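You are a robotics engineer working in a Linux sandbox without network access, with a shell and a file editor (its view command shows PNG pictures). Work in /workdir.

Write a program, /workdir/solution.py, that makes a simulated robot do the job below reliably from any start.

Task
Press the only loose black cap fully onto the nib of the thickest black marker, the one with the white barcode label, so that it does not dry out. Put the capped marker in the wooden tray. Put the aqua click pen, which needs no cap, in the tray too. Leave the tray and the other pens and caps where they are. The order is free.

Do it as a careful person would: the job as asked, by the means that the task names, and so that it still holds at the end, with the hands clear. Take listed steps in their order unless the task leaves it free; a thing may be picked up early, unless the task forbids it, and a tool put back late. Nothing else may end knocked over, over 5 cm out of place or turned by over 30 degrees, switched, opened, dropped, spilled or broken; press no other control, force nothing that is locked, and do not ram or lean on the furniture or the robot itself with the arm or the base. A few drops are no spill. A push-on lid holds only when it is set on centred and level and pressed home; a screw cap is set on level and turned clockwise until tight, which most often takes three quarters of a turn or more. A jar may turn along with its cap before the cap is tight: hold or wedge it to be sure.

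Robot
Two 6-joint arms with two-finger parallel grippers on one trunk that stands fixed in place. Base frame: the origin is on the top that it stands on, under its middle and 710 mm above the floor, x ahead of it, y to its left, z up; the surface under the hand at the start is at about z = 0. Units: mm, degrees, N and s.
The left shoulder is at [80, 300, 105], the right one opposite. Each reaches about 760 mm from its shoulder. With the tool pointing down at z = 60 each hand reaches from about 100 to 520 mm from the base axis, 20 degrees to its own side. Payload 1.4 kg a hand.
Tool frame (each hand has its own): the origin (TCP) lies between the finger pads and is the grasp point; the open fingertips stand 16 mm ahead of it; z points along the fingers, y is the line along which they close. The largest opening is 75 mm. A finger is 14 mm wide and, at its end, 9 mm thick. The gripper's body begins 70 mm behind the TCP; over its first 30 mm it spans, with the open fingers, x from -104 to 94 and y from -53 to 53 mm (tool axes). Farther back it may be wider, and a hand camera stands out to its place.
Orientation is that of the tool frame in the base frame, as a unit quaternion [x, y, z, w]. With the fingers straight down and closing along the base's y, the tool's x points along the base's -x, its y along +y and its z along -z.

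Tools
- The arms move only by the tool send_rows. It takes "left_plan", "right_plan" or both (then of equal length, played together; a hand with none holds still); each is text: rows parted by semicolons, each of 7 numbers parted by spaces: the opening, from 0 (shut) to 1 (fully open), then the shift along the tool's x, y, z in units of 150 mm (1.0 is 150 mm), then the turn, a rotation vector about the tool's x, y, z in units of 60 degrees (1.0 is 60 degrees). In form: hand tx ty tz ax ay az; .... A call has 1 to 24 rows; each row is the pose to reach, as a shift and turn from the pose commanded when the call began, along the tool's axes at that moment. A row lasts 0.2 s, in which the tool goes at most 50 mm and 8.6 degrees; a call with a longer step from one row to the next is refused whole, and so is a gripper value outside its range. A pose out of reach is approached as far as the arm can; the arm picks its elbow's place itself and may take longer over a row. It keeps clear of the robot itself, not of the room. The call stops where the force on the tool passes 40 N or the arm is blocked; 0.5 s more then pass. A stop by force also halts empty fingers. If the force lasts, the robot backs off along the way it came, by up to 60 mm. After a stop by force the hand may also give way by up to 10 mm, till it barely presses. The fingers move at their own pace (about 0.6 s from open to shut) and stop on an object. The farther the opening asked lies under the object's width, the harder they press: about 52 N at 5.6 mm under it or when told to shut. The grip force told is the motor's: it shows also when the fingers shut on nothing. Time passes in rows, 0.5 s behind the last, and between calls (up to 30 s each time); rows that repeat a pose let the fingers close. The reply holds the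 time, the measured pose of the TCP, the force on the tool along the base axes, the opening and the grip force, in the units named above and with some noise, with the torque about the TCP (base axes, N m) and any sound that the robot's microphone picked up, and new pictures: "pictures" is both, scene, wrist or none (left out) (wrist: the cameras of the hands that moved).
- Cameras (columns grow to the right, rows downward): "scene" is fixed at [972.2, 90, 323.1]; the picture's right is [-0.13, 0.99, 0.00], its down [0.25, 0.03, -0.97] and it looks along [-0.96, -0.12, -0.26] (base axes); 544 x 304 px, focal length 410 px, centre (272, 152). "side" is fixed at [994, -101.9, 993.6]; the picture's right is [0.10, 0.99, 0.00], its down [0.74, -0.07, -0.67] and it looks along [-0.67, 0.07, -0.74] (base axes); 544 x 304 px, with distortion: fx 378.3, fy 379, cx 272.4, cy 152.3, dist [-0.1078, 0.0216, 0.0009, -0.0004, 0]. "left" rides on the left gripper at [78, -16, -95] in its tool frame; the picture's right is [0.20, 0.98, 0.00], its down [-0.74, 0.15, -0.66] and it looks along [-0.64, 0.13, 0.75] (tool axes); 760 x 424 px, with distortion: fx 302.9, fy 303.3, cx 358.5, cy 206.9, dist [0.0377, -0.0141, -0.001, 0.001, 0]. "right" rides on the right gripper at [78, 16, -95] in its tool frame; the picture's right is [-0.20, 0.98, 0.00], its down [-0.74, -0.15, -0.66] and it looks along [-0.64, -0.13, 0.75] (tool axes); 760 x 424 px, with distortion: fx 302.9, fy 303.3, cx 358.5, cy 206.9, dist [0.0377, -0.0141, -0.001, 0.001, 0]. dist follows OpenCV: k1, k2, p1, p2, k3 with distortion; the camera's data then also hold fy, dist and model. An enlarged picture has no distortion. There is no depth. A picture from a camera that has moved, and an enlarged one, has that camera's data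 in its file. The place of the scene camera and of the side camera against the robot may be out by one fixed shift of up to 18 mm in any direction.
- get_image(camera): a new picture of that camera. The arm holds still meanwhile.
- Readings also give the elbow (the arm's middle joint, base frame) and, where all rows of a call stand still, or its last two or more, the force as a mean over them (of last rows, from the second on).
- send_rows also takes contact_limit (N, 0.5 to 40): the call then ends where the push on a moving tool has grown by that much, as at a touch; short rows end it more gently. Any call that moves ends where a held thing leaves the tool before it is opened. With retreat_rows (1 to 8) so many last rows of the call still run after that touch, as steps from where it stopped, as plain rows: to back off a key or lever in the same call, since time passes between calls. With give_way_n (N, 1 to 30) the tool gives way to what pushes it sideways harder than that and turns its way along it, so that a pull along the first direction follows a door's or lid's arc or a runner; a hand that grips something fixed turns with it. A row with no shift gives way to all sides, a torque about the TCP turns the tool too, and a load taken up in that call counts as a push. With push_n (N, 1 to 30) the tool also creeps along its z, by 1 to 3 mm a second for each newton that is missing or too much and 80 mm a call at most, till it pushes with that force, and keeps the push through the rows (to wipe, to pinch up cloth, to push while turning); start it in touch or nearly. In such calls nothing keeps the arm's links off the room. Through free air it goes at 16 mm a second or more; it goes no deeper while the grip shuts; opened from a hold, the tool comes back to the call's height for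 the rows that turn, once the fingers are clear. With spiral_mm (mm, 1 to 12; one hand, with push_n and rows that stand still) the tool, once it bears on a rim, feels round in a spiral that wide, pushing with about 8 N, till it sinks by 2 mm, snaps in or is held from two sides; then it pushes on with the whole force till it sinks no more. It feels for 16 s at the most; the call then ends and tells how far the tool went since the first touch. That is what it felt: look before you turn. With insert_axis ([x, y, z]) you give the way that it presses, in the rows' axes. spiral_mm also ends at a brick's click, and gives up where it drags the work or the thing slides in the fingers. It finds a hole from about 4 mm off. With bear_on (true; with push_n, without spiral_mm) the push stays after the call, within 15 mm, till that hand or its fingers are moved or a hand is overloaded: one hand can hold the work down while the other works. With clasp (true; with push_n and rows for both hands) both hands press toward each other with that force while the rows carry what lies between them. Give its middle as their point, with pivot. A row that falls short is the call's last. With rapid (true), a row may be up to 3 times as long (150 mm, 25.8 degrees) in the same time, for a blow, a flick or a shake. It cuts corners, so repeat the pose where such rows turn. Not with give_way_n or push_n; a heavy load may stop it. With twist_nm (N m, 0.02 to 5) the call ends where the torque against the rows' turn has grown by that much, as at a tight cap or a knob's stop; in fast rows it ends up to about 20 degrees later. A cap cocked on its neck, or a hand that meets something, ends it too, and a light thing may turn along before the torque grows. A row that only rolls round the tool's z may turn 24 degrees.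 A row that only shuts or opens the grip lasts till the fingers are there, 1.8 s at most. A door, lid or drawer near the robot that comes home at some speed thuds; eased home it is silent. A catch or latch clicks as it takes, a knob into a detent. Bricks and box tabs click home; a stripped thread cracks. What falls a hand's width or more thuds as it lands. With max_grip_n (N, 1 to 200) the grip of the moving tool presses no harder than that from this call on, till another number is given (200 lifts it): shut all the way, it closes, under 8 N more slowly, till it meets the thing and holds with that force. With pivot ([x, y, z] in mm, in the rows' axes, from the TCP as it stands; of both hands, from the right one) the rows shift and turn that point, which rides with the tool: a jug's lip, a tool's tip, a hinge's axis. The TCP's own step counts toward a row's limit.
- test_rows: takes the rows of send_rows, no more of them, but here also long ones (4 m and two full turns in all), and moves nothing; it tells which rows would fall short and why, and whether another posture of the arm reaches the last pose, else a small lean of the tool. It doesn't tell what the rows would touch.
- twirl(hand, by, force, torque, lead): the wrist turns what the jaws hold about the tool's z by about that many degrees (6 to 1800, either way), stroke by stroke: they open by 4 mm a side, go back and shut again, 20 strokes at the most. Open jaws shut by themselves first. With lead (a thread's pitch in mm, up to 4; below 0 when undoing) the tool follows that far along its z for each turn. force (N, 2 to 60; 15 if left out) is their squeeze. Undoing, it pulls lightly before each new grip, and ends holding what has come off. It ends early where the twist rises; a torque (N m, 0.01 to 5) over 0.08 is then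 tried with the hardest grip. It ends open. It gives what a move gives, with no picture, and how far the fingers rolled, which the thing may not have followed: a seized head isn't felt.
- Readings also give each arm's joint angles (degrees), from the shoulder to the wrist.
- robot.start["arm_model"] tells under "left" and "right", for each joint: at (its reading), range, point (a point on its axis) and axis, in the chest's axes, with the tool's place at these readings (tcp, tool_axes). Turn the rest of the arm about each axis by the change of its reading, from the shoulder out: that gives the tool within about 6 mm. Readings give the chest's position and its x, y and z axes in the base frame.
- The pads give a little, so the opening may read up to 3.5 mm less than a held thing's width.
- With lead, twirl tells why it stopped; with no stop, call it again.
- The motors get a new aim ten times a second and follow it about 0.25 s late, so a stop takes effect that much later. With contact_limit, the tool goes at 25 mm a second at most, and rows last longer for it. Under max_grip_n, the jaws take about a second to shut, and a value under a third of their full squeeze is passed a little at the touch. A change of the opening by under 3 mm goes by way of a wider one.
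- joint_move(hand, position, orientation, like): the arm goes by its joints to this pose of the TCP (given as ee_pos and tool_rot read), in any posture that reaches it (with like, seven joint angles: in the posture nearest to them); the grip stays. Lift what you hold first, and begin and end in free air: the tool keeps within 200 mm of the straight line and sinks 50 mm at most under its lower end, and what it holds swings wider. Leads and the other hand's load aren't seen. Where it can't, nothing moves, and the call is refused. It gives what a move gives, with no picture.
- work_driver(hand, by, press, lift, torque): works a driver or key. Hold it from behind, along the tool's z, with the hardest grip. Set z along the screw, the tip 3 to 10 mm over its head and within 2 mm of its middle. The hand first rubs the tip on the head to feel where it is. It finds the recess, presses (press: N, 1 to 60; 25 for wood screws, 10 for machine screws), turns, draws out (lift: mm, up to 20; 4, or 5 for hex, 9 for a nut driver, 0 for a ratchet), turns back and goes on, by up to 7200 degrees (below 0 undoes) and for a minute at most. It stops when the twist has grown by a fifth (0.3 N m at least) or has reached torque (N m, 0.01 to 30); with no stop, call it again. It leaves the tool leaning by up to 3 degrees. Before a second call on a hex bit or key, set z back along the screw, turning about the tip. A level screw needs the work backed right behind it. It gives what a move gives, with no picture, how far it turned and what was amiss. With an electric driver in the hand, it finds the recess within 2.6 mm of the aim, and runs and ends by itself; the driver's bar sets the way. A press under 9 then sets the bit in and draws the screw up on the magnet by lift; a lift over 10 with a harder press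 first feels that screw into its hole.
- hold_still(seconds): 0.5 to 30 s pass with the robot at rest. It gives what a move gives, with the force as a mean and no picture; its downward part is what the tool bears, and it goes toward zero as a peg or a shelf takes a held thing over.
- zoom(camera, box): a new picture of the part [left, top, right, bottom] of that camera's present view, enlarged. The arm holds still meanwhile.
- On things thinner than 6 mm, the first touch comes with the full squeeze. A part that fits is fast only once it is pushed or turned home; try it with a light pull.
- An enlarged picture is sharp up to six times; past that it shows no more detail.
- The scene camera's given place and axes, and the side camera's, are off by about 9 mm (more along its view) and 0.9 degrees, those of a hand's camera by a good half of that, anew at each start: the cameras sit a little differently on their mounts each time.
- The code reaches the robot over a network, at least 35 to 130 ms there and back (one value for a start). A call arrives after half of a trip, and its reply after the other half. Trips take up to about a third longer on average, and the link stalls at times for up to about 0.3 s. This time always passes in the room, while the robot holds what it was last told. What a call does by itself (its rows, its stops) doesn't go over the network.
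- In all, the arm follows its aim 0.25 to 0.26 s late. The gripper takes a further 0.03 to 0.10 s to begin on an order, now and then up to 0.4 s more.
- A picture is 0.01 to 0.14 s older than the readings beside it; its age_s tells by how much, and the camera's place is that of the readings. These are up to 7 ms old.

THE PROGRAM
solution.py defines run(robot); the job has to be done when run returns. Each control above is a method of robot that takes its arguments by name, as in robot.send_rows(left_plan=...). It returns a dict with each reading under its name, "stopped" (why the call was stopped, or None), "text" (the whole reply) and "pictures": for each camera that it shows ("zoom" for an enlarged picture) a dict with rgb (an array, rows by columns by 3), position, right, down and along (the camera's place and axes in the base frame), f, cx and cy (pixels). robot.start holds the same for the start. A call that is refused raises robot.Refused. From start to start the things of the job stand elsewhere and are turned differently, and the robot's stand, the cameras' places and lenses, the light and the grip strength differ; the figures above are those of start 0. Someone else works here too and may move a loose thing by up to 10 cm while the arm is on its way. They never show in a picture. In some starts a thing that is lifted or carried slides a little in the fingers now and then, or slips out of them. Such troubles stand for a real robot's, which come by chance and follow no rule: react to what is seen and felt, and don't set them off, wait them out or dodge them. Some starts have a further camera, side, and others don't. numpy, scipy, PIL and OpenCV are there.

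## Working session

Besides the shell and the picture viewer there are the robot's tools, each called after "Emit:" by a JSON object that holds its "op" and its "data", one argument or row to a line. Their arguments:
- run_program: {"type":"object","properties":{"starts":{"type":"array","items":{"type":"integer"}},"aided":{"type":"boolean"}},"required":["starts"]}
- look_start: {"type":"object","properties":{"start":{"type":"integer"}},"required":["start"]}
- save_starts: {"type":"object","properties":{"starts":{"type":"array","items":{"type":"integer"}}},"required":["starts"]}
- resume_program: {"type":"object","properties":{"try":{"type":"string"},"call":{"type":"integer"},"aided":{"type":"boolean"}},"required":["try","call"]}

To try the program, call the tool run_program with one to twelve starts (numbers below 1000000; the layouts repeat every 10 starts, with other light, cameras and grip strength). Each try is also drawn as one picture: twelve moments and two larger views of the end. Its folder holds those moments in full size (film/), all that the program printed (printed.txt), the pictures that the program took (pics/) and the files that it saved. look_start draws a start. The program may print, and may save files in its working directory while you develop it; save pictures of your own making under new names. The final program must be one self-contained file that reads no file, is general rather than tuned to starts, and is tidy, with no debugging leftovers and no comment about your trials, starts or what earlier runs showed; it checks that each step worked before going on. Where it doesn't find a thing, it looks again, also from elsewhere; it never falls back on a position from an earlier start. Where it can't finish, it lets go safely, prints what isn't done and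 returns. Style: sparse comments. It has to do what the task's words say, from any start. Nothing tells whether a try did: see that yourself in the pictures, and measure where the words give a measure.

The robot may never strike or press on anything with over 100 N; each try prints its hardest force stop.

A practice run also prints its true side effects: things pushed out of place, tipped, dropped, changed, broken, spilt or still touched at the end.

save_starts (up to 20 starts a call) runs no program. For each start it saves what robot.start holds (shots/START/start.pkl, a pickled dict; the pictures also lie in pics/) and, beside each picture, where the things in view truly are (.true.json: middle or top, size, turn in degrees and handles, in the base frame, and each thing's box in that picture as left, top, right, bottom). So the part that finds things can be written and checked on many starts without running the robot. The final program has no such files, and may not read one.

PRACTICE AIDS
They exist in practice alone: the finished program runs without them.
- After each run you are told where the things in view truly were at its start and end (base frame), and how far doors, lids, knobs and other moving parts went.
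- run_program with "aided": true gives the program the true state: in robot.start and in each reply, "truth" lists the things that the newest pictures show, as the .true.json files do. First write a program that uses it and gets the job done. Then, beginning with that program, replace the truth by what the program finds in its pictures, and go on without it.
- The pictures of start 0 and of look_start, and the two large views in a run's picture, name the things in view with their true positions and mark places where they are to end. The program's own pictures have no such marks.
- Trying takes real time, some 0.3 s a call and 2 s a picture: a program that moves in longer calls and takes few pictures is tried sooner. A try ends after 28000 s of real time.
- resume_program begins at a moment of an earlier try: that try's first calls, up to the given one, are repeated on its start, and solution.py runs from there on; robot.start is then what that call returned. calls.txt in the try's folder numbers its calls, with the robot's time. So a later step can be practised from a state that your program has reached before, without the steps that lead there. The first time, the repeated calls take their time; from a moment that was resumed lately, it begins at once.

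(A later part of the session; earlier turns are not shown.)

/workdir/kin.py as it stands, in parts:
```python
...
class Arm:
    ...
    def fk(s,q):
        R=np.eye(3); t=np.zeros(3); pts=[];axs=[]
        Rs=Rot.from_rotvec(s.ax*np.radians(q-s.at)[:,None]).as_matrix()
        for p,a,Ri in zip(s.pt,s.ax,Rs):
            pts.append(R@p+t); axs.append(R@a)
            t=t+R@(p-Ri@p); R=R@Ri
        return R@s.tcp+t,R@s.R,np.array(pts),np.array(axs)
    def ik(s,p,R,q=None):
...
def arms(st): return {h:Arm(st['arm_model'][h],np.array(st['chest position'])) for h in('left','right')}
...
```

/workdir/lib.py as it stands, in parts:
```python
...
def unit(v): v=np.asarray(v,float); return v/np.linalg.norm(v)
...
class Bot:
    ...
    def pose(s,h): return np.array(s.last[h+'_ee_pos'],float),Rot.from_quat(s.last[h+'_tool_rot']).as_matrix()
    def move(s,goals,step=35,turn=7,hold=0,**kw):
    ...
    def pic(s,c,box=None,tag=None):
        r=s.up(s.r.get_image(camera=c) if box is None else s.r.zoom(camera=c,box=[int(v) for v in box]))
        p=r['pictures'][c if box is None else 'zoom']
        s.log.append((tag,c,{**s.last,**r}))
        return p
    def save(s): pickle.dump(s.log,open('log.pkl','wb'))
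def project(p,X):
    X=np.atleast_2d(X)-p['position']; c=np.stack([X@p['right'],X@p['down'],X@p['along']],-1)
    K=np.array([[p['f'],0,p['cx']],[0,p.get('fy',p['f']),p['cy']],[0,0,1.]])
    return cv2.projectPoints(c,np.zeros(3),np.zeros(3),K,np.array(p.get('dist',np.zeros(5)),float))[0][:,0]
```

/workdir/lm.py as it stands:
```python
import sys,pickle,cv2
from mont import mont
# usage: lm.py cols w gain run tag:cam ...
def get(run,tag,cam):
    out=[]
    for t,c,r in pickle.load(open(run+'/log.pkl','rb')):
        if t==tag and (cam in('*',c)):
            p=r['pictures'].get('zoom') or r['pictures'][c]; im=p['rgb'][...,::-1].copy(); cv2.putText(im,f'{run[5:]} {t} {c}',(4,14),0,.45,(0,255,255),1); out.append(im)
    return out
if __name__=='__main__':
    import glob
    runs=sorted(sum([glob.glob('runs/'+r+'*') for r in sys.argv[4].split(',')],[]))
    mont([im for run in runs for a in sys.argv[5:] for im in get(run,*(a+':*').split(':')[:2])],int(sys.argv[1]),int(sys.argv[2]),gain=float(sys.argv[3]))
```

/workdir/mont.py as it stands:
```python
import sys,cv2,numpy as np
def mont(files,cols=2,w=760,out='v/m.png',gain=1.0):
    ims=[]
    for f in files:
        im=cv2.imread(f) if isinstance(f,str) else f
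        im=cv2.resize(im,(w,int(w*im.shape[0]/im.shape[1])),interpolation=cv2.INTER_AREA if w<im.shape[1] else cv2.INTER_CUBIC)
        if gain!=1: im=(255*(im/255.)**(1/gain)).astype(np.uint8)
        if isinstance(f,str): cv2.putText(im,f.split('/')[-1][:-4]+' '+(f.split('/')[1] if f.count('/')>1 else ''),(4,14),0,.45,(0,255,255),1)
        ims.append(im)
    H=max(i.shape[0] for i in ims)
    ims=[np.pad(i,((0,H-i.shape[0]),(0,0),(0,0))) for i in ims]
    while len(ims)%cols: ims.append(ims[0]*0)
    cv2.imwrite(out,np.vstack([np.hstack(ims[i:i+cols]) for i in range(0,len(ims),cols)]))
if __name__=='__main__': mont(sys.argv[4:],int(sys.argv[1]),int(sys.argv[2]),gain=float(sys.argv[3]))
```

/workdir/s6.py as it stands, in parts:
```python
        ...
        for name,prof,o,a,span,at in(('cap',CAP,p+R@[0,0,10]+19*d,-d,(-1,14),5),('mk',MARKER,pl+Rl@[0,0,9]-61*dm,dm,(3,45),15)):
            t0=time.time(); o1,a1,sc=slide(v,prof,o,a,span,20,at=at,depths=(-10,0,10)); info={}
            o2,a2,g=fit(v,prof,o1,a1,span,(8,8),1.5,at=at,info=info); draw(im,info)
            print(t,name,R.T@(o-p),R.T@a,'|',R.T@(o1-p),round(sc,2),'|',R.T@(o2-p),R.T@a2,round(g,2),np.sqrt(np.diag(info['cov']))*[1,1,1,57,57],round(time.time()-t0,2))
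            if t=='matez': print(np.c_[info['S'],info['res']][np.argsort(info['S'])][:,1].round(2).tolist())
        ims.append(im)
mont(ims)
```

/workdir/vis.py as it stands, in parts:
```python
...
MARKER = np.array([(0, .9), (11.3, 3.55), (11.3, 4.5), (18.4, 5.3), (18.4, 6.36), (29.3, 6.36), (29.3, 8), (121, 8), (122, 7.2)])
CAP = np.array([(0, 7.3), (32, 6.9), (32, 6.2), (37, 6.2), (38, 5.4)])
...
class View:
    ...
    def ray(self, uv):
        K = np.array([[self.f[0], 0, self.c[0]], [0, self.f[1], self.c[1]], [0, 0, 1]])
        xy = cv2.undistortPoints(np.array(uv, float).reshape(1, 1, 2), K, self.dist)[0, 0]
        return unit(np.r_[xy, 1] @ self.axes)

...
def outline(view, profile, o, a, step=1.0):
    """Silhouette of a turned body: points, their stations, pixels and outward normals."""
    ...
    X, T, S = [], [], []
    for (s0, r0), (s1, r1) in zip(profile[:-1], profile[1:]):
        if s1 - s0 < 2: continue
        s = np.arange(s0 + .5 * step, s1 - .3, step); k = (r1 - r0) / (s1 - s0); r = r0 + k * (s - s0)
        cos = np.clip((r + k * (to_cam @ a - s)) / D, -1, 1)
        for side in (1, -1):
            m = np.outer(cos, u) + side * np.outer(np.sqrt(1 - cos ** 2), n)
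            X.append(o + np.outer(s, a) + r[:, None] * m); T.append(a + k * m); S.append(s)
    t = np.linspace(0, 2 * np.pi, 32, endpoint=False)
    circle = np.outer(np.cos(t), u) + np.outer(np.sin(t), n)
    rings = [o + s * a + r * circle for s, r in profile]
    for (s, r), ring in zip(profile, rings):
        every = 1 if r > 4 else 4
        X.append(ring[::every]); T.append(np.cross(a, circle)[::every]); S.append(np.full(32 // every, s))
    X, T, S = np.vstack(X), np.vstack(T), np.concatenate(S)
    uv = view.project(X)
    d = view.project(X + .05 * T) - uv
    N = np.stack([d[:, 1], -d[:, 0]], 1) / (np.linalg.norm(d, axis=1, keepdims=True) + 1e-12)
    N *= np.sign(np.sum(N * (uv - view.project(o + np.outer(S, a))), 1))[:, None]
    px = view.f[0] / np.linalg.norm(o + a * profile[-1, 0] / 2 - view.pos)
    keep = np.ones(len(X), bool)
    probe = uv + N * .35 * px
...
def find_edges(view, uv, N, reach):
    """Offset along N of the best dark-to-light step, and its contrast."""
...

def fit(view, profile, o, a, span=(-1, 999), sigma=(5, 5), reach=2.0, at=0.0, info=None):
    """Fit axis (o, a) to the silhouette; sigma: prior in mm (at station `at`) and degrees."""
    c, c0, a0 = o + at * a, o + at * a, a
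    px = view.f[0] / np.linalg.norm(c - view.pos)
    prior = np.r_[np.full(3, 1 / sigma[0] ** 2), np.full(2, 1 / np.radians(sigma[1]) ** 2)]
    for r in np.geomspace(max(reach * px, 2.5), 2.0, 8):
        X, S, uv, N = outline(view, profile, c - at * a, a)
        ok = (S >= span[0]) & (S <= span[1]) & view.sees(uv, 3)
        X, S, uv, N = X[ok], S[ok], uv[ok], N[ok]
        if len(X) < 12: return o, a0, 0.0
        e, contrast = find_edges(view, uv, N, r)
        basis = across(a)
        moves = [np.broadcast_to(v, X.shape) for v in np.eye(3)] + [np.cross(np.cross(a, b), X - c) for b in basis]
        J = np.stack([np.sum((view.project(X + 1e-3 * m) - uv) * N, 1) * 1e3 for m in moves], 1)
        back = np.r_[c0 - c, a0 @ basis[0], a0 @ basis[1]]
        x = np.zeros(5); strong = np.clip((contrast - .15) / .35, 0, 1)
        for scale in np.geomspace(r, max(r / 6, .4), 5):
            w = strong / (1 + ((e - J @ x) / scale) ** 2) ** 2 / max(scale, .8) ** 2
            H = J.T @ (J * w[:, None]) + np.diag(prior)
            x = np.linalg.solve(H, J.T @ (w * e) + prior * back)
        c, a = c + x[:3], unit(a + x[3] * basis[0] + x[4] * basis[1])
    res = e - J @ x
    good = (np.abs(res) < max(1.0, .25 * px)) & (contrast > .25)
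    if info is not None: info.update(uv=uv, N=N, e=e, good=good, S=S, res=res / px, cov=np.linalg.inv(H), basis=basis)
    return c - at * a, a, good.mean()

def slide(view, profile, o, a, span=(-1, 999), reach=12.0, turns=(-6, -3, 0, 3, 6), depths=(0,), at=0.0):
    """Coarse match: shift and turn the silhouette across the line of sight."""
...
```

```bash
cd /workdir; cat > s7.py <<'EOF'
from lib import *
from vis import *
def tips(grey,seeds):
    out=[]
    g=cv2.resize(grey,None,fx=4,fy=4,interpolation=cv2.INTER_CUBIC)
    for (u,v) in seeds:
        u0,v0=int(u*4)-160,int(v*4)-160
        w=g[v0:v0+400,u0:u0+320]
        dark=np.percentile(w[-40:],10); bg=np.median(w[:60])
        n,lab,st,_=cv2.connectedComponentsWithStats((w<(dark+bg)/2).astype(np.uint8))
        k=np.bincount(lab[-1][lab[-1]>0]).argmax()
        ys,xs=np.nonzero(lab==k); top=ys<=ys.min()+8
        out.append([(xs[top].mean()+u0+.5)/4-.5,(ys.min()+v0+.5)/4-.5])
    return np.array(out)
def solve(v,P,R,uv,gap):
    r=[R.T@v.ray(p) for p in uv]; C=R.T@(v.pos-P)
    t=np.linalg.lstsq(np.column_stack([-r[0],r[1]]),[0,gap,0],rcond=None)
    k=t[0]; return C+(k[0]*r[0]+k[1]*r[1])/2,np.sqrt(t[1][0])
if __name__=='__main__':
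  for h in('left','right'):
    M=[]
    for s in range(20):
        st=pickle.load(open(f'shots/{s}/start.pkl','rb')); v=View(st['pictures'][h])
        P=np.array(st[h+'_ee_pos']);R=Rot.from_quat(st[h+'_tool_rot']).as_matrix()
        try: uv=tips(v.grey,v.project(P+np.array([[3,-38.5,18],[3,38.5,18]])@R.T))
        except Exception as e: continue
        m,e=solve(v,P,R,uv,77); M.append([*m,e])
    M=np.array(M); ok=M[:,3]<2; print(h,M[ok].round(1).tolist(),ok.sum(),M[ok].mean(0),M[ok].std(0))
  for t,c,r in pickle.load(open('runs/003_start2/log.pkl','rb')):
    if t in('high','low','touch'):
        v=View(r['pictures'][c]); gap=37.9 if t=='touch' else 75.1
        cam=np.array([78,-16 if c=='left' else 16,-95.]); st=pickle.load(open(f'shots/2/start.pkl','rb')); P=np.array(st[c+'_ee_pos']);R=Rot.from_quat(st[c+'_tool_rot']).as_matrix(); v0=View(st['pictures'][c]); 
        uv=tips(v.grey,v0.project(P+np.array([[3,-gap/2-1,18],[3,gap/2+1,18]])@R.T))
        print(t,c,uv.ravel(),[solve(v0,P,R,uv,gap+d)[0].round(1).tolist() for d in(1,2,3)])
EOF
python3 s7.py
```

```text
left [[4.7, 0.9, 19.6, 0.5], [8.0, -2.2, 21.0, 1.1], [9.5, -5.5, 14.5, 0.1], [3.4, -6.3, 17.8, 0.8], [10.0, 2.2, 12.6, 0.3], [7.7, -1.7, 8.6, 0.8], [1.8, -3.8, 17.4, 0.2], [13.6, -1.6, 7.6, 0.2], [6.0, -2.1, 9.6, 0.3], [6.4, 3.1, 16.8, 0.7], [3.2, -3.4, 13.0, 0.4], [11.5, 0.3, 1.7, 0.2], [5.4, -0.2, 10.8, 0.2], [12.2, -6.5, 11.1, 0.2]] 14 [ 7.39 -1.92 13.01  0.43] [3.48 2.89 5.09 0.29]
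right [[11.1, 3.8, 10.1, 1.2], [2.0, 8.5, 14.5, 0.0], [10.8, 6.3, 9.1, 0.2], [24.8, -5.8, 14.1, 0.8], [9.7, 5.2, 11.6, 1.0], [10.1, 3.0, 12.3, 0.1], [4.9, 3.5, 16.5, 0.7], [27.1, 8.6, -3.3, 1.2]] 8 [12.54  4.14 10.61  0.66] [8.31 4.27 5.72 0.47]
high left [270.73 141.38 441.57 169.62] [[8.8, -2.4, 19.6], [7.9, -2.2, 21.1], [7.0, -2.0, 22.6]]
high right [255.03 182.88 426.71 152.62] [[8.2, -6.5, 14.7], [7.3, -6.8, 16.1], [6.3, -7.1, 17.5]]
low left [270.82 141.38 473.29 143.38] [[24.7, 0.2, 4.5], [24.0, 0.4, 5.8], [23.3, 0.7, 7.1]]
low right [255.14 182.62 426.84 152.38] [[8.3, -6.4, 14.7], [7.3, -6.7, 16.2], [6.4, -7.0, 17.6]]
touch left [347.78 121.88 407.08 144.38] [[-4.1, 11.8, 70.4], [-6.2, 12.5, 74.7], [-8.3, 13.3, 79.0]]
touch right [335.75 138.12 359.58 124.62] [[-106.6, -36.4, 280.0], [-111.3, -37.8, 289.6], [-116.1, -39.2, 299.2]]
```

```bash
cd /workdir; sed -i "s/depths=(-10,0,10)/depths=(-10,0,10,20,30)/; s/mont(ims)/mont(ims[1:],1,900,gain=1.4)/" s6.py; python3 s6.py
```

```text
mate cap [18.35 -0.   14.92] [-0.97  0.   -0.26] | [30.3  -5.29  9.04] 0.7 | [30.94 -4.87  8.2 ] [-0.98 -0.01 -0.22] 0.87 [0.66 0.36 0.7  1.89 2.53] 0.51
mate mk [25.27 -0.28 16.49] [ 0.97 -0.    0.26] | [ 32.47 -17.45  46.78] 0.5 | [ 33.84 -17.15  44.65] [0.97 0.02 0.26] 0.65 [0.77 0.58 1.11 3.1  4.18] 1.3
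matez cap [18.35 -0.   14.92] [-0.97  0.   -0.26] | [30.27 -5.48  8.99] 0.69 | [31.34 -4.7   7.55] [-0.97 -0.   -0.24] 0.85 [0.34 0.21 0.36 1.38 1.79] 0.45
[0.1, 0.06, -0.0, 0.17, -0.28, -0.2, -0.19, -0.09, -0.09, -0.04, 0.01, 0.01, 0.01, 0.02, 0.02, 0.04, 0.33, -0.47, -0.51, 0.02, -0.44, -0.47, 0.01, 0.01, -0.5, 0.01, 0.01, -0.01, 0.02, -0.01, -0.0, 0.01, 0.0, -0.0, 0.01, -0.0, 0.0, -0.01, 0.0, 0.0, -0.01, -0.02, -0.01, -0.01, -0.02, -0.02, -0.01]
matez mk [25.27 -0.28 16.49] [ 0.97 -0.    0.26] | [ 31.93 -17.62  46.63] 0.5 | [ 31.88 -18.22  49.26] [0.99 0.06 0.09] 0.47 [0.45 0.38 0.72 1.18 1.7 ] 0.45
[-0.08, -0.07, -0.07, -0.06, -0.05, -0.06, -0.08, -0.04, 0.04, 0.02, 0.02, 0.06, -0.01, 0.02, 0.02, -0.02, -0.7, -0.69, -0.68, -0.68, -0.68, -0.68, -0.7, -0.7, -0.69, -0.14, -0.69, 0.6, -0.69, -0.69, 0.21, -0.69, -0.69, -0.64, -0.63, -0.57, -0.45, -0.47, -0.64, -0.43, -0.16, -0.6, -0.52, -0.43, -0.45, 0.13, 0.05, -0.01, -0.42, -0.34, -0.3, -0.32, -0.17, -0.24, -0.0, -0.06, 0.06, 0.08, 0.16, 0.15, 0.32, 0.26, 0.37, 0.45, 0.53, 0.26, -0.31, 0.09, 0.61, -0.21, 0.13, -0.05, 0.21, -0.25, -0.22, -0.14, -0.59, -0.59, -0.15, 0.03, -0.04, 0.1, 0.2, 0.05, 0.23, 0.06, 0.24, 0.01, -0.01, -0.03, -0.04]
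```

View /workdir/v/m.png

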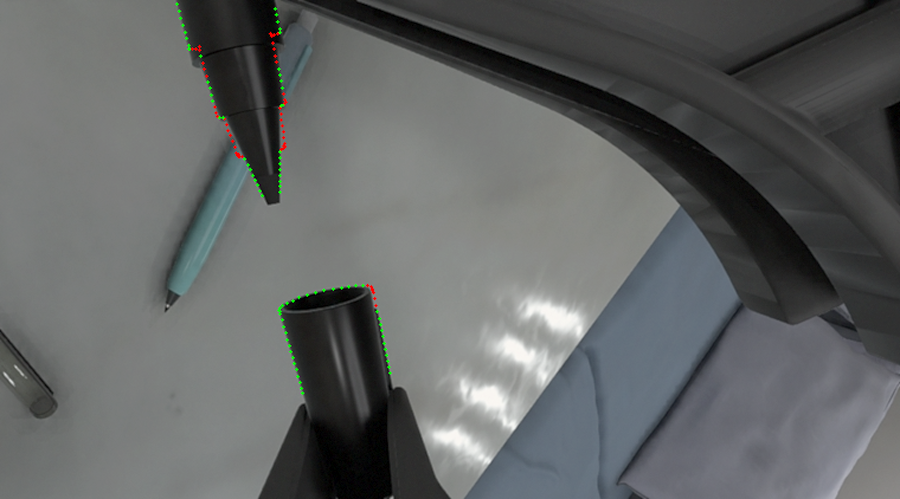

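```bash
cd /workdir; python3 - <<'EOF'
s=open('vis.py').read()
s=s.replace("def fit(view, profile, o, a, span=(-1, 999), sigma=(5, 5), reach=2.0, at=0.0, info=None):","def fit(view, profile, o, a, span=(-1, 999), sigma=(5, 5), reach=2.0, at=0.0, info=None, step=1.0):")
s=s.replace("""    prior = np.r_[np.full(3, 1 / sigma[0] ** 2), np.full(2, 1 / np.radians(sigma[1]) ** 2)]
""","""    prior = 1 / np.r_[np.full(3, sigma[0]), np.full(2, np.radians(sigma[1])), 1, 1] ** 2
    clip = np.zeros(2)
""")
s=s.replace("outline(view, profile, c - at * a, a)\n","outline(view, profile, c - at * a, a, step)\n")
s=s.replace("""        e, contrast = find_edges(view, uv, N, r)
""","""        lateral = (X - c) @ np.cross(a, view.pos - c)
        on_clip = np.stack([lateral > 0, lateral < 0], 1) * ((S > 2.6) & (S < 29.5) & (profile is CAP))[:, None]
        uv = uv + N * (on_clip @ clip)[:, None] * px
        e, contrast = find_edges(view, uv, N, r)
""")
s=s.replace("""        J = np.stack([np.sum((view.project(X + 1e-3 * m) - uv) * N, 1) * 1e3 for m in moves], 1)
        back = np.r_[c0 - c, a0 @ basis[0], a0 @ basis[1]]
        x = np.zeros(5);""","""        here = view.project(X)
        J = np.stack([np.sum((view.project(X + 1e-3 * m) - here) * N, 1) * 1e3 for m in moves] + list(on_clip.T * px), 1)
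        back = np.r_[c0 - c, a0 @ basis[0], a0 @ basis[1], -clip]
        x = np.zeros(7);""")
s=s.replace("""        c, a = c + x[:3], unit(a + x[3] * basis[0] + x[4] * basis[1])
""","""        c, a = c + x[:3], unit(a + x[3] * basis[0] + x[4] * basis[1])
        clip = np.clip(clip + x[5:], 0, 2.6)
        prior[5:] = 1
        if r < 3.5: prior[5 + np.argmin(clip)] = 1e4
""")
s=s.replace("basis=basis)","basis=basis, clip=clip)")
s=s.replace("np.linspace(0, 2 * np.pi, 32, endpoint=False)","np.linspace(0, 2 * np.pi, count, endpoint=False)").replace("np.full(32 // every, s)","np.full(count // every, s)").replace("    t = np.linspace(0, 2 * np.pi, count","    count = 32 if step >= 1 else 64\n    t = np.linspace(0, 2 * np.pi, count")
open('vis.py','w').write(s)
EOF
sed -i "s/depths=(-10,0,10,20,30)/depths=(-24,-16,-8,0,8)/; s/,info=info)/,info=info,step=.5)/; s/np.sqrt(np.diag(info\['cov'\]))\*\[1,1,1,57,57\]/info['clip']/; s/print(np.c_.*/pass/" s6.py; python3 s6.py
```

```text
mate cap [18.35 -0.   14.92] [-0.97  0.   -0.26] | [29.71 -5.85 10.92] 0.7 | [29.18 -5.91 11.8 ] [-0.98 -0.01 -0.2 ] 0.97 [0.   0.55] 0.3
mate mk [25.27 -0.28 16.49] [ 0.97 -0.    0.26] | [ 39.57 -12.09  26.47] 0.34 | [45.57 -9.62 14.27] [0.94 0.01 0.33] 0.97 [0. 0.] 0.87
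matez cap [18.35 -0.   14.92] [-0.97  0.   -0.26] | [29.68 -5.79 10.92] 0.69 | [29.73 -5.63 10.77] [-0.97 -0.01 -0.23] 0.97 [0.  0.5] 0.28
matez mk [25.27 -0.28 16.49] [ 0.97 -0.    0.26] | [ 40.44 -12.04  26.65] 0.34 | [43.8  -9.88 15.53] [0.97 0.02 0.25] 0.66 [0. 0.] 0.43
```

```bash
cd /workdir; sed -i "s/    if len(X) < 12: return o, a0, 0.0/    if len(X) < 12: return o, a0, 0.0/" vis.py; cat > exp.py <<'EOF'
from lib import *
from kin import *
from vis import *
c=lambda a:np.cos(np.radians(a)); s=lambda a:np.sin(np.radians(a))
class Mate:
    def __init__(m,b): m.b=b; m.cap=(np.array([29.5,-5.7,11]),unit([-.97,0,-.22])); m.mk=None
    def look(m,tag='m',first=False):
        b=m.b; v=View(b.pic('right',[200,0,470,200],tag=tag)); p,R=b.pose('right'); pl,Rl=b.pose('left')
        if m.mk is None: o,a=p+R@[45.5,-9.6,14.3],R@unit([.96,0,.28])
        else: o,a=pl+Rl@m.mk[0],Rl@m.mk[1]
        oc,ac=p+R@m.cap[0],R@m.cap[1]
        depth=(oc-o)@a
        ic={};im={}
        if depth<-1:
            oc,ac,_=slide(v,CAP,oc,ac,(-1,18),3,at=5)
        oc,ac,gc=fit(v,CAP,oc,ac,(-1 if depth<-1 else .3,18),(3,4),1,at=5,info=ic,step=.5)
        span=(max(3,depth+4),45)
        o,a,_=slide(v,MARKER,o,a,span,6,at=20,depths=(-4,0,4))
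        o,a,g=fit(v,MARKER,o,a,span,(5,4),1.2,at=20,info=im,step=.5)
        m.cap=(R.T@(oc-p),R.T@ac); m.mk=(Rl.T@(o-pl),Rl.T@a)
        m.oc,m.ac,m.o,m.a=oc,ac,o,a
        depth=(oc-o)@a; off=o+a*18.4-oc; off-=ac*(off@ac)
        print('depth %.1f'%depth,'off',R.T@off,'ang',np.degrees(R.T@np.cross(a,-ac)),'q %.2f %.2f'%(gc,g),'cap',m.cap[0],'FL',b.last['left_wrist_force'],'FR',b.last['right_wrist_force'],b.last['left_finger_gap'],b.last['right_finger_gap'])
        return depth
    def goto(m,depth,off=(0,0,0),turn=True,**kw):
        b=m.b; pl,Rl=b.pose('left'); p,R=b.pose('right')
        Q=Rot.from_rotvec(np.cross(m.a,-m.ac)*turn).as_matrix()
        neck=m.o+m.a*18.4; tgt=m.oc+m.ac*(depth-18.4)+R@np.array(off)
        return b.move({'left':(tgt+Q@(pl-neck),Q@Rl)},**kw)
EOF
cat > solution.py <<'EOF'
import os,sys
sys.path.insert(0,'/workdir')
from exp import *
def run(robot):
    b=Bot(robot); b.open={'left':0,'right':0}; m=Mate(b)
    m.look()
    for i in range(3): m.goto(-4); m.look()
    for d in (4,9,14,17,20,23,26,29,31,33):
        r=m.goto(d,turn=False,step=2); m.look()
        if 'sound' in r['text'] or 'click' in r['text']: print(r['text'])
    b.pic('left',[280,140,440,280],tag='l')
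    b.save()
EOF
cat runs/004_start2/calls.txt | tail -13 | head -7
```

```text
23 20.8 s get_image
24 22.0 s send_rows
25 26.6 s send_rows
26 29.4 s send_rows
27 30.4 s send_rows
28 31.2 s send_rows
29 31.3 s get_image
```

Emit:
{"op": "resume_program", "data": {
  "try": "runs/004_start2",
  "call": 28,
  "aided": true
}}

```text
start 2: the program ran to its end; ended at 56 s after 28 calls; force stops 0; side effects: big marker is still touched; big marker/cap is still touched; picture: runs/006_start2/film.png
truly, at the start (base frame, mm): thick black marker middle [180.0, 169.0, 8.0], turned -180.0 degrees; wooden pen tray middle [260.0, -250.0, 12.0], turned -73.0 degrees; aqua click pen middle [460.0, 64.0, 5.0], turned -160.0 degrees; black brush pen middle [373.0, 284.0, 5.0], turned -98.0 degrees; black double marker middle [367.0, 272.0, 5.0], turned -99.0 degrees; pen holder middle [477.0, 376.0, 51.0], turned -83.0 degrees; peach gel pen middle [346.0, 265.0, 5.0], turned -99.0 degrees; black sign pen middle [357.0, 239.0, 5.0], turned -99.0 degrees; grey twin-tip pen middle [337.0, 256.0, 4.0], turned -100.0 degrees; olive gel pen middle [333.0, 329.0, 4.0], turned -94.0 degrees; long double marker cap middle [302.0, 283.0, 6.0], turned 81.0 degrees; grey rollerball pen middle [334.0, 365.0, 5.0], turned -92.0 degrees; phone stand middle [452.0, -423.0, 37.0], turned -114.0 degrees; white gel pen cap middle [340.0, 156.0, 4.0], turned -90.0 degrees; frosted gel pen middle [300.0, 181.0, 4.0], turned -97.0 degrees; charcoal pencil guard middle [369.0, 143.0, 4.0], turned -88.0 degrees
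truly, at the end (base frame, mm): thick black marker middle [365.0, 11.0, 151.0], turned -120.0 degrees; wooden pen tray middle [260.0, -250.0, 12.0], turned -73.0 degrees; aqua click pen middle [460.0, 64.0, 5.0], turned -160.0 degrees; thick marker cap middle [421.0, -9.0, 158.0], turned 76.0 degrees; frosted gel pen cap middle [369.0, -13.0, 4.0], turned -102.0 degrees; peach gel pen cap middle [357.0, 44.0, 5.0], turned -170.0 degrees; olive gel pen cap middle [450.0, -36.0, 4.0], turned 81.0 degrees; plain twin-tip pen cap middle [372.0, 62.0, 4.0], turned -142.0 degrees; clipped twin-tip pen cap middle [313.0, 22.0, 5.0], turned -158.0 degrees; long black twin marker cap middle [362.0, 81.0, 4.0], turned -90.0 degrees; rollerball cap middle [304.0, 8.0, 5.0], turned 12.0 degrees; black gel pen cap middle [355.0, 92.0, 5.0], turned -90.0 degrees; long fine liner cap middle [361.0, 101.0, 5.0], turned -90.0 degrees; black twin marker middle [322.0, 82.0, 4.0], turned -90.0 degrees; sketching pencil guard middle [373.0, 109.0, 4.0], turned -90.0 degrees; blue gel pen cap middle [350.0, 116.0, 9.0], turned -89.0 degrees
truly, parts that move: pen tip slides from 0 (shut) to 4 (open) mm: 0 at the start, 0 to 0 on the way, 0 at the end
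depth -17.6 off [-0.01 -4.93  0.27] ang [ 0.37  3.36 -1.81] q 0.91 0.69 cap [29.42 -5.75 10.59] FL [-0.9, 1.6, 0.1] FR [1.1, 0.4, 1.2] 15.1 14.1
depth -5.7 off [ 0.23 -1.64 -0.95] ang [-0.47  3.24  1.93] q 0.91 0.68 cap [29.38 -5.76 10.45] FL [-4.6, 1.2, -1.0] FR [0.5, 0.2, 0.6] 15.1 14.1
depth -2.6 off [ 0.19  0.07 -0.87] ang [-0.12  1.2   0.47] q 0.91 0.75 cap [29.37 -5.77 10.47] FL [-3.8, 1.4, -2.2] FR [0.3, 0.2, 1.0] 15.1 14.1
depth -3.3 off [-0.11 -0.25  0.49] ang [ 0.05 -0.64 -0.18] q 0.91 0.72 cap [29.42 -5.7  10.49] FL [-4.0, 2.0, -1.8] FR [1.5, 0.0, 0.5] 15.1 14.1
depth 4.1 off [-0.31  0.29  1.49] ang [-0.04  0.07  0.18] q 0.91 0.65 cap [29.44 -5.76 10.33] FL [-3.8, 1.8, -1.8] FR [-0.9, 0.4, 0.6] 15.1 14.1
depth 8.7 off [-0.42 -0.06  2.11] ang [ 0.05 -1.31 -0.16] q 0.91 0.60 cap [29.44 -5.63 10.32] FL [-2.9, 1.8, -0.9] FR [0.1, -0.5, -0.2] 15.1 14.1
depth 11.3 off [-0.45 -0.3   2.33] ang [ 0.18 -2.3  -0.75] q 0.91 0.57 cap [29.45 -5.7  10.37] FL [-3.1, 2.6, -2.4] FR [-0.4, 0.5, 0.4] 15.1 14.1
depth 14.1 off [-0.53 -0.48  2.72] ang [ 0.15 -2.09 -0.61] q 0.93 0.46 cap [29.45 -5.72 10.38] FL [-3.1, 3.3, -2.6] FR [0.8, -1.2, 0.6] 15.1 14.1
depth 16.2 off [-0.62 -0.5   3.23] ang [ 0.19 -2.09 -0.81] q 0.94 0.42 cap [29.44 -5.46 10.36] FL [-4.0, 3.3, -3.6] FR [0.8, -1.4, 1.9] 15.1 14.1
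depth 20.4 off [-1.25 -1.35  8.09] ang [-0.27 -2.28  1.9 ] q 0.90 0.32 cap [29.46 -5.53  9.43] FL [-4.9, 4.5, -5.8] FR [2.0, -2.6, 1.5] 15.1 13.8
depth 21.5 off [-1.17 -1.79 11.11] ang [-0.09 -1.81  0.68] q 0.87 0.33 cap [29.34 -5.55  6.87] FL [-6.1, 6.6, -7.7] FR [1.3, -3.0, 3.5] 15.1 13.7
depth 23.3 off [-1.15 -2.37 12.11] ang [-0.25 -3.82  2.73] q 0.61 0.33 cap [29.27 -5.62  5.7 ] FL [-0.8, 7.2, -6.6] FR [0.4, -5.6, 4.0] 15.1 13.4
depth 25.1 off [-1.09 -2.28 14.33] ang [-0.31 -5.07  4.08] q 0.63 0.37 cap [29.24 -6.21  4.99] FL [-4.4, 11.0, -10.0] FR [-0.6, -6.7, 6.9] 15.1 13.4
depth 26.9 off [-0.82 -2.29 15.63] ang [-0.44 -5.82  1.14] q 0.63 0.44 cap [29.22 -6.66  4.71] FL [-6.1, 13.4, -13.5] FR [0.0, -8.4, 9.3] 15.2 13.4
```

```bash
cd /workdir; python3 - <<'EOF'
from lm import *
ims=get('runs/006_start2','m','*'); mont([ims[i] for i in (3,5,7,9,11,13)]+get('runs/006_start2','l','*'),4,400,gain=1.5)
EOF
```

```text
(no output)
```

View /workdir/v/m.png

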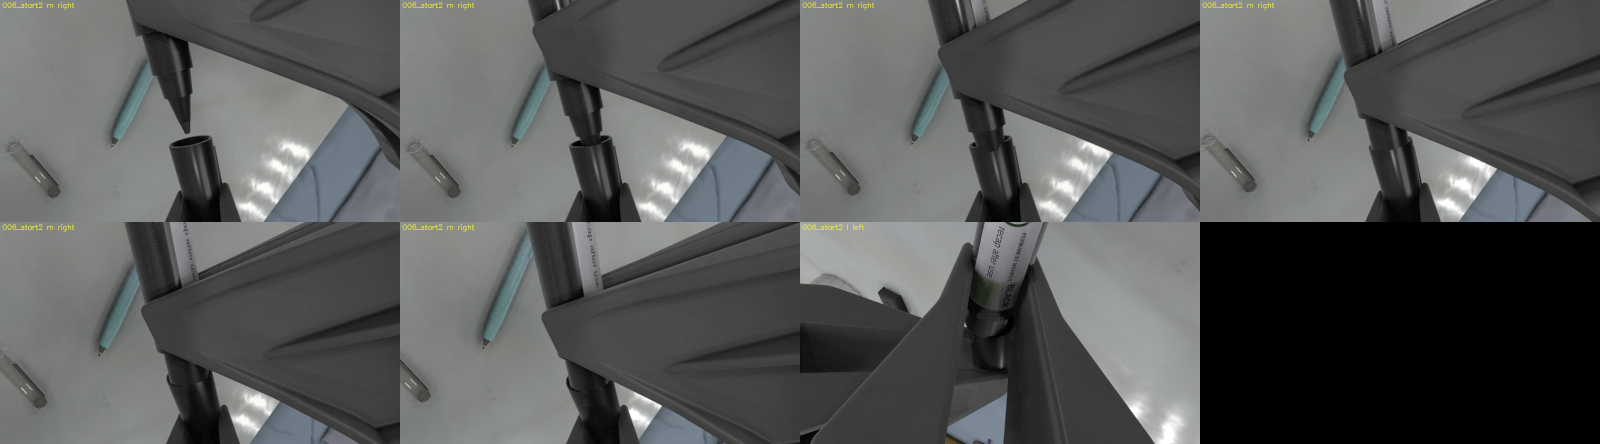

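```bash
cd /workdir; sed -n 28,37p runs/006_start2/calls.txt; cat >> exp.py <<'EOF'
def tdist(b):
    T={t['name']:np.array(t['centre']) for t in b.last.get('truth',[])}
    try: return round(np.linalg.norm(T['thick black marker']-T['thick marker cap']),1)
    except KeyError: return None
def extra(r):
    return [l for l in r['text'].split('\n') if not any(l.startswith(k) for k in('t:','left_','right_','chest','left joints','right joints'))]
def shift(b,h,v,n=None,hold=0,**kw):
    R=b.pose(h)[1]; t=R.T@v/150; n=n or int(np.ceil(np.linalg.norm(v)/3))
    return b.up(b.r.send_rows(**{h+'_plan':'; '.join('%.4f %.5f %.5f %.5f 0 0 0'%(b.open[h],*(t*min(i,n)/n)) for i in range(1,n+1+hold))},**kw))
EOF
cat > solution.py <<'EOF'
import os,sys
sys.path.insert(0,'/workdir')
from exp import *
def run(robot):
    b=Bot(robot); b.open={'left':0,'right':0}; m=Mate(b)
    p,R=b.pose('right'); pl,Rl=b.pose('left'); m.mk=(Rl.T@(p+R@[32.6,-5.9,11.6]-pl),Rl.T@R@unit([.97,0,.23]))
    m.look(); d=m.ac; p0=b.pose('left')[0]; p1=b.pose('right')[0]; tot=0
    for step in (14,6,4,4,4,4,4,4,4,4,4,4,-20,-10,-10,-10):
        r=shift(b,'left',d*step); tot+=step; b.pic('right',[200,0,470,200],tag='m')
        print(tot,'L %.1f R %.1f'%((b.pose('left')[0]-p0)@d,(b.pose('right')[0]-p1)@d),'F %.1f %.1f'%(np.dot(b.last['left_wrist_force'],d),np.dot(b.last['right_wrist_force'],d)),tdist(b),b.last['left_finger_gap'],b.last['right_finger_gap'],extra(r))
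    b.save()
EOF
```

```text
28 31.2 s send_rows
29 31.2 s zoom
30 32.4 s send_rows
31 32.4 s zoom
32 33.6 s send_rows
33 33.7 s zoom
34 35.0 s send_rows
35 35.0 s zoom
36 36.7 s send_rows
37 36.8 s zoom
```

Emit:
{"op": "resume_program", "data": {
  "try": "runs/006_start2",
  "call": 35,
  "aided": true
}}

```text
start 2: the program ran to its end; ended at 56 s after 33 calls; force stops 0; side effects: big marker is still touched; big marker/cap is still touched; picture: runs/007_start2/film.png
truly, at the start (base frame, mm): thick black marker middle [180.0, 169.0, 8.0], turned -180.0 degrees; wooden pen tray middle [260.0, -250.0, 12.0], turned -73.0 degrees; aqua click pen middle [460.0, 64.0, 5.0], turned -160.0 degrees; black brush pen middle [373.0, 284.0, 5.0], turned -98.0 degrees; black double marker middle [367.0, 272.0, 5.0], turned -99.0 degrees; pen holder middle [477.0, 376.0, 51.0], turned -83.0 degrees; peach gel pen middle [346.0, 265.0, 5.0], turned -99.0 degrees; black sign pen middle [357.0, 239.0, 5.0], turned -99.0 degrees; grey twin-tip pen middle [337.0, 256.0, 4.0], turned -100.0 degrees; olive gel pen middle [333.0, 329.0, 4.0], turned -94.0 degrees; long double marker cap middle [302.0, 283.0, 6.0], turned 81.0 degrees; grey rollerball pen middle [334.0, 365.0, 5.0], turned -92.0 degrees; phone stand middle [452.0, -423.0, 37.0], turned -114.0 degrees; white gel pen cap middle [340.0, 156.0, 4.0], turned -90.0 degrees; frosted gel pen middle [300.0, 181.0, 4.0], turned -97.0 degrees; charcoal pencil guard middle [369.0, 143.0, 4.0], turned -88.0 degrees
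truly, at the end (base frame, mm): thick black marker middle [348.0, 26.0, 119.0], turned -132.0 degrees; wooden pen tray middle [260.0, -250.0, 12.0], turned -73.0 degrees; aqua click pen middle [460.0, 64.0, 5.0], turned -160.0 degrees; thick marker cap middle [416.0, -8.0, 143.0], turned 65.0 degrees; peach gel pen cap middle [357.0, 44.0, 5.0], turned -170.0 degrees; frosted gel pen cap middle [369.0, -13.0, 4.0], turned -102.0 degrees; plain twin-tip pen cap middle [372.0, 62.0, 4.0], turned -142.0 degrees; clipped twin-tip pen cap middle [313.0, 22.0, 5.0], turned -158.0 degrees; long black twin marker cap middle [362.0, 81.0, 4.0], turned -90.0 degrees; rollerball cap middle [304.0, 8.0, 5.0], turned 12.0 degrees; black gel pen cap middle [355.0, 92.0, 5.0], turned -90.0 degrees; long fine liner cap middle [361.0, 101.0, 5.0], turned -90.0 degrees; black twin marker middle [322.0, 82.0, 4.0], turned -90.0 degrees; blue gel pen cap middle [350.0, 116.0, 9.0], turned -89.0 degrees; sketching pencil guard middle [373.0, 109.0, 4.0], turned -90.0 degrees; olive gel pen cap middle [450.0, -36.0, 4.0], turned 81.0 degrees
truly, parts that move: pen tip slides from 0 (shut) to 4 (open) mm: 0 at the start, 0 to 0 on the way, 0 at the end
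depth -3.2 off [-0.29 -1.13  1.34] ang [ 0.1  -0.53 -0.42] q 0.92 0.72 cap [29.61 -5.72 10.69] FL [3.9, -1.6, 1.0] FR [0.0, 0.0, 0.3] 15.2 14.0
14 L 13.6 R 0.0 F -4.8 0.2 70.0 15.2 14.0 []
20 L 18.4 R 0.0 F -4.6 0.4 65.4 15.2 14.0 []
24 L 22.2 R 0.0 F -5.9 1.4 60.9 15.2 14.0 []
28 L 24.6 R 0.3 F -6.2 0.2 60.9 15.2 14.0 []
32 L 26.7 R 1.8 F -7.6 1.1 60.2 15.2 14.0 []
36 L 29.1 R 3.7 F -6.2 -1.5 61.3 15.2 14.0 []
40 L 30.6 R 4.9 F -6.8 2.3 60.6 15.2 14.0 []
44 L 32.8 R 6.5 F -7.4 2.4 60.3 15.2 14.0 []
48 L 34.5 R 8.0 F -9.2 2.4 60.7 15.2 14.0 []
52 L 36.7 R 9.7 F -10.4 1.8 60.9 15.2 14.0 []
56 L 38.7 R 11.4 F -9.5 3.7 60.7 15.2 14.0 []
60 L 41.2 R 13.7 F -11.1 4.2 60.9 15.2 14.0 []
40 L 34.5 R 8.8 F 4.5 1.2 59.7 15.2 14.0 []
30 L 28.8 R 4.6 F 4.1 0.3 60.3 15.2 14.0 []
20 L 19.1 R 4.4 F 3.8 0.0 69.4 15.2 14.0 []
10 L 8.9 R 4.3 F 4.3 0.9 79.7 15.2 14.0 []
```

```bash
cd /workdir; cat > s8.py <<'EOF'
from lib import *
from kin import *
A=arms(pickle.load(open('shots/2/start.pkl','rb')))
L=[r for t,c,r in pickle.load(open('runs/007_start2/log.pkl','rb'))]
for h in('right','left'):
  q0=np.array(L[0][h+'_joint angles'])[A[h].k]; p0,R0,_,_=A[h].fk(q0); tot=np.r_[0,np.cumsum((14,6,4,4,4,4,4,4,4,4,4,4,-20,-10,-10,-10))]
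  d=unit(np.array(L[2]['left_ee_pos'])-L[0]['left_ee_pos']); d=Rot.from_quat(L[0]['right_tool_rot']).apply([-.97,-.01,-.23])
  for r,k in zip(L,tot):
    q=np.array(r[h+'_joint angles'])[A[h].k]; p,R,pts,axs=A[h].fk(q)
    qc=q0 if h=='right' else A[h].ik(p0+d*k,R0,q0)[0]
    tau=np.cross(axs,p-pts)@np.array(r[h+'_wrist_force'])/1000+axs@np.array(r[h+'_torque'])
    if k in(0,14,24,36,48,60,30,10): print(h,k,(q-qc).round(1),tau,np.array(r[h+'_wrist_force']))
EOF
python3 s8.py
```

```text
right 0 [0. 0. 0. 0. 0. 0.] [ 0.04 -0.09 -0.07  0.   -0.08  0.02] [0.  0.  0.3]
right 14 [0. 0. 0. 0. 0. 0.] [-0.   -0.12 -0.16 -0.05 -0.04  0.03] [0.2 0.1 0.4]
right 24 [0. 0. 0. 0. 0. 0.] [-0.47 -0.33 -0.48 -0.22  0.09  0.01] [ 1.1 -0.5  0.9]
right 36 [-0.1  0.   0.  -0.4  0.9  0.1] [-0.21  0.64  1.36  0.75  0.04 -0.14] [-2.4 -2.5 -1.9]
right 48 [-0.2  0.  -0.1 -1.   1.8  0.1] [-1.25 -0.26 -0.14  0.02  0.26 -0.08] [ 1.  -2.9  0.7]
right 60 [-0.3  0.  -0.1 -1.9  2.9  0.1] [-2.22 -0.76 -0.53 -0.1   0.48 -0.09] [ 1.7 -4.9  1.8]
right 30 [ 0.   0.  -0.1 -0.6  1.2  0.1] [-0.07 -0.33 -0.32 -0.16  0.03 -0.02] [0.1 0.  0.6]
right 10 [ 0.   0.  -0.1 -0.6  1.2  0.1] [-0.44  0.04 -0.1  -0.13  0.2  -0.08] [ 0.8 -0.6 -0.2]
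left 0 [0. 0. 0. 0. 0. 0.] [-0.51 -0.29 -1.31 -0.87  0.11 -0.03] [ 3.9 -1.6  1. ]
left 14 [-0.  -0.3  0.5 -0.4 -0.1  0.1] [ 0.81  0.29  1.44  1.   -0.26  0.03] [-4.6  1.5 -1. ]
left 24 [-0.  -0.2  0.5 -0.1  0.1  0. ] [ 0.41  0.91  2.    1.12  0.01 -0.1 ] [-4.5  2.7 -2.8]
left 36 [-0.1 -0.2  0.7  1.1  0.2  0. ] [ 0.55  0.88  2.04  1.24 -0.   -0.05] [-5.   2.6 -2.6]
left 48 [-0.  -0.2  0.8  2.8  0.4 -0.1] [ 0.65  1.08  2.84  1.84 -0.06 -0.06] [-7.4  4.4 -3.3]
left 60 [-0.1 -0.1  0.5  4.7  0.6 -0.1] [ 0.42  1.64  3.51  2.22  0.13 -0.12] [-8.3  5.9 -4.7]
left 30 [-0.1  0.1  0.2  0.1  0.6  0.1] [-0.53  0.07 -0.97 -0.79  0.23  0.  ] [ 3.9 -1.7  0.2]
left 10 [-0.   0.1  0.1  0.   0.4  0.2] [-0.49 -0.32 -1.31 -0.86  0.17  0.01] [ 3.8 -1.8  1.1]
```

```bash
cd /workdir; cat >> exp.py <<'EOF'
KP=np.array([80,80,80,10,10,10.])
class Press:
    def __init__(P,b,A,J,d):
        P.b,P.A,P.J,P.d=b,A,J,d
        P.q={h:np.array(b.last[h+'_joint angles'])[A[h].k] for h in A}
        P.base={h:A[h].fk(P.q[h])[:2] for h in A}; P.cmd=dict(P.base); P.qd=dict(P.q)
    def target(P,h,adv,F,lat=(0,0,0),tilt=(0,0,0)):
        p,R=P.base[h]; J=P.J.copy()
        if h=='left':
            Q=Rot.from_rotvec(tilt,degrees=True).as_matrix(); neck=J-P.d*21.6
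            p=neck+Q@(p-neck)+P.d*adv+lat; R=Q@R; J=J+lat
        q=P.A[h].ik(p,R,P.q[h])[0]; _,_,pts,axs=P.A[h].fk(q); P.qd[h]=q
        f=P.d*F*(1 if h=='left' else -1)
        return P.A[h].fk(q+np.degrees(np.cross(axs,J-pts)@f/1000/KP))[:2]
    def go(P,seq,**kw):
        plans={}
        for h in P.A:
            p0,R0=P.cmd[h]; T=[P.target(h,*a) for a in seq]; P.cmd[h]=T[-1]
            plans[h+'_plan']='; '.join(' '.join('%.5f'%v for v in [0,*(R0.T@(p-p0)/150),*(Rot.from_matrix(R0.T@R).as_rotvec(degrees=True)/60)]) for p,R in T)
        b=P.b; r=b.up(b.r.send_rows(**plans,**kw)); b.pic('right',[200,0,470,200],tag='m')
        e={h:np.array(b.last[h+'_joint angles'])[P.A[h].k]-P.qd[h] for h in P.A}
        a=seq[-1]
        print('adv %.0f F %.1f'%a[:2],'L %.1f R %.1f'%tuple((b.pose(h)[0]-P.base[h][0])@P.d for h in('left','right')),'Fm %.1f %.1f'%(np.dot(b.last['left_wrist_force'],P.d),np.dot(b.last['right_wrist_force'],P.d)),tdist(b),e['left'].round(1),e['right'].round(1),b.last['right_finger_gap'],r['stopped'] or '',extra(r) or '')
EOF
cat > solution.py <<'EOF'
import os,sys
sys.path.insert(0,'/workdir')
from exp import *
def run(robot):
    b=Bot(robot); b.open={'left':0,'right':0}; m=Mate(b); A=arms(pickle.load(open('/workdir/shots/2/start.pkl','rb')))
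    p,R=b.pose('right'); pl,Rl=b.pose('left'); m.mk=(Rl.T@(p+R@[32.6,-5.9,11.6]-pl),Rl.T@R@unit([.97,0,.23]))
    m.look(); d=m.ac; P=Press(b,A,m.oc,d); u=R[:,1]; w=np.cross(d,u)
    P.go([(a,0) for a in np.linspace(3,22,7)])
    P.go([(22,f) for f in(.5,1,1.5)])
    for k in range(6):
        v=u*c(k*67)+w*s(k*67)
        P.go([(22,1.5,v*x) for x in(2,4,4,2,0,-2,-4,-4,-2,0)])
        if tdist(b)<58: break
    if tdist(b)>=58: b.save(); return
    P.go([(a,1.5) for a in(25,28,31,33)])
    for f in(3,5,7,9,12,15,18): P.go([(33,f-1),(33,f)])
    P.go([(33,f) for f in(15,12,9,6,3,0)])
    for f in(-1,-2,-3): P.go([(33,f)])
    P.go([(33,0)])
    b.save()
EOF
```

```text
(no output)
```

Emit:
{"op": "resume_program", "data": {
  "try": "runs/006_start2",
  "call": 35,
  "aided": true
}}

```text
start 2: the program ran to its end; ended at 55 s after 17 calls; force stops 0; side effects: big marker is still touched; big marker/cap is still touched; picture: runs/008_start2/film.png
truly, at the start (base frame, mm): thick black marker middle [180.0, 169.0, 8.0], turned -180.0 degrees; wooden pen tray middle [260.0, -250.0, 12.0], turned -73.0 degrees; aqua click pen middle [460.0, 64.0, 5.0], turned -160.0 degrees; black brush pen middle [373.0, 284.0, 5.0], turned -98.0 degrees; black double marker middle [367.0, 272.0, 5.0], turned -99.0 degrees; pen holder middle [477.0, 376.0, 51.0], turned -83.0 degrees; peach gel pen middle [346.0, 265.0, 5.0], turned -99.0 degrees; black sign pen middle [357.0, 239.0, 5.0], turned -99.0 degrees; grey twin-tip pen middle [337.0, 256.0, 4.0], turned -100.0 degrees; olive gel pen middle [333.0, 329.0, 4.0], turned -94.0 degrees; long double marker cap middle [302.0, 283.0, 6.0], turned 81.0 degrees; grey rollerball pen middle [334.0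, 365.0, 5.0], turned -92.0 degrees; phone stand middle [452.0, -423.0, 37.0], turned -114.0 degrees; white gel pen cap middle [340.0, 156.0, 4.0], turned -90.0 degrees; frosted gel pen middle [300.0, 181.0, 4.0], turned -97.0 degrees; charcoal pencil guard middle [369.0, 143.0, 4.0], turned -88.0 degrees
truly, at the end (base frame, mm): thick black marker middle [358.0, 20.0, 124.0], turned -132.0 degrees; wooden pen tray middle [260.0, -250.0, 12.0], turned -73.0 degrees; aqua click pen middle [460.0, 64.0, 5.0], turned -160.0 degrees; thick marker cap middle [410.0, -6.0, 141.0], turned 66.0 degrees; peach gel pen cap middle [357.0, 44.0, 5.0], turned -170.0 degrees; frosted gel pen cap middle [369.0, -13.0, 4.0], turned -102.0 degrees; plain twin-tip pen cap middle [372.0, 62.0, 4.0], turned -142.0 degrees; clipped twin-tip pen cap middle [313.0, 22.0, 5.0], turned -158.0 degrees; long black twin marker cap middle [362.0, 81.0, 4.0], turned -90.0 degrees; rollerball cap middle [304.0, 8.0, 5.0], turned 12.0 degrees; black gel pen cap middle [355.0, 92.0, 5.0], turned -90.0 degrees; olive gel pen cap middle [450.0, -36.0, 4.0], turned 81.0 degrees; long fine liner cap middle [361.0, 101.0, 5.0], turned -90.0 degrees; black twin marker middle [322.0, 82.0, 4.0], turned -90.0 degrees; sketching pencil guard middle [373.0, 109.0, 4.0], turned -90.0 degrees; blue gel pen cap middle [350.0, 116.0, 9.0], turned -89.0 degrees
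depth -3.2 off [-0.29 -1.14  1.38] ang [ 0.08 -0.35 -0.36] q 0.91 0.72 cap [29.45 -5.45 10.53] FL [4.0, -0.3, 0.7] FR [0.8, 0.3, 0.9] 15.1 14.1
adv 22 F 0.0 L 20.7 R -0.6 Fm -4.6 1.4 62.4 [ 0.  -0.2  0.5 -0.3  0.   0.1] [0. 0. 0. 0. 0. 0.] 14.1  
adv 22 F 1.5 L 22.9 R -3.1 Fm -5.3 3.0 59.7 [-0.1  0.2 -0.3  0.2  0.4  0.3] [ 0.3  0.   0.3 -0.1 -0.1  0.3] 14.1  
adv 22 F 1.5 L 22.9 R -3.1 Fm -6.5 3.8 59.7 [-0.1  0.2 -0.5  0.5  0.5  0.2] [ 0.3  0.   0.3 -0.3  0.   0.4] 14.1  
adv 22 F 1.5 L 23.3 R -2.6 Fm -3.1 1.7 61.3 [-0.1  0.3 -0.5  0.3  0.4  0.2] [ 0.3  0.   0.3 -0.3  0.1  0.5] 14.1  
adv 22 F 1.5 L 23.0 R -2.3 Fm -3.4 2.6 60.2 [-0.2  0.3 -0.5  0.5  0.3  0.1] [ 0.3  0.   0.3 -0.4  0.1  0.4] 14.1  
adv 22 F 1.5 L 22.6 R -3.0 Fm -2.1 2.6 59.9 [-0.1  0.3 -0.7  0.9  0.4  0.1] [ 0.3  0.   0.3 -0.4 -0.2  0.4] 14.1  
adv 22 F 1.5 L 23.0 R -2.7 Fm -2.5 3.1 59.7 [-0.1  0.2 -0.6  0.7  0.7  0.2] [ 0.3  0.   0.3 -0.4  0.   0.4] 14.1  
adv 22 F 1.5 L 22.9 R -3.0 Fm -2.5 1.7 60.6 [-0.1  0.2 -0.4  0.3  0.7  0.4] [ 0.3  0.   0.3 -0.2  0.   0.4] 14.1
```

```bash
cd /workdir; python3 - <<'EOF'
from lm import *
ims=get('runs/008_start2','m','*'); mont([im[170:370,270:490] for im in ims[1:9]],4,380,gain=1.8)
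EOF
```

```text
(no output)
```

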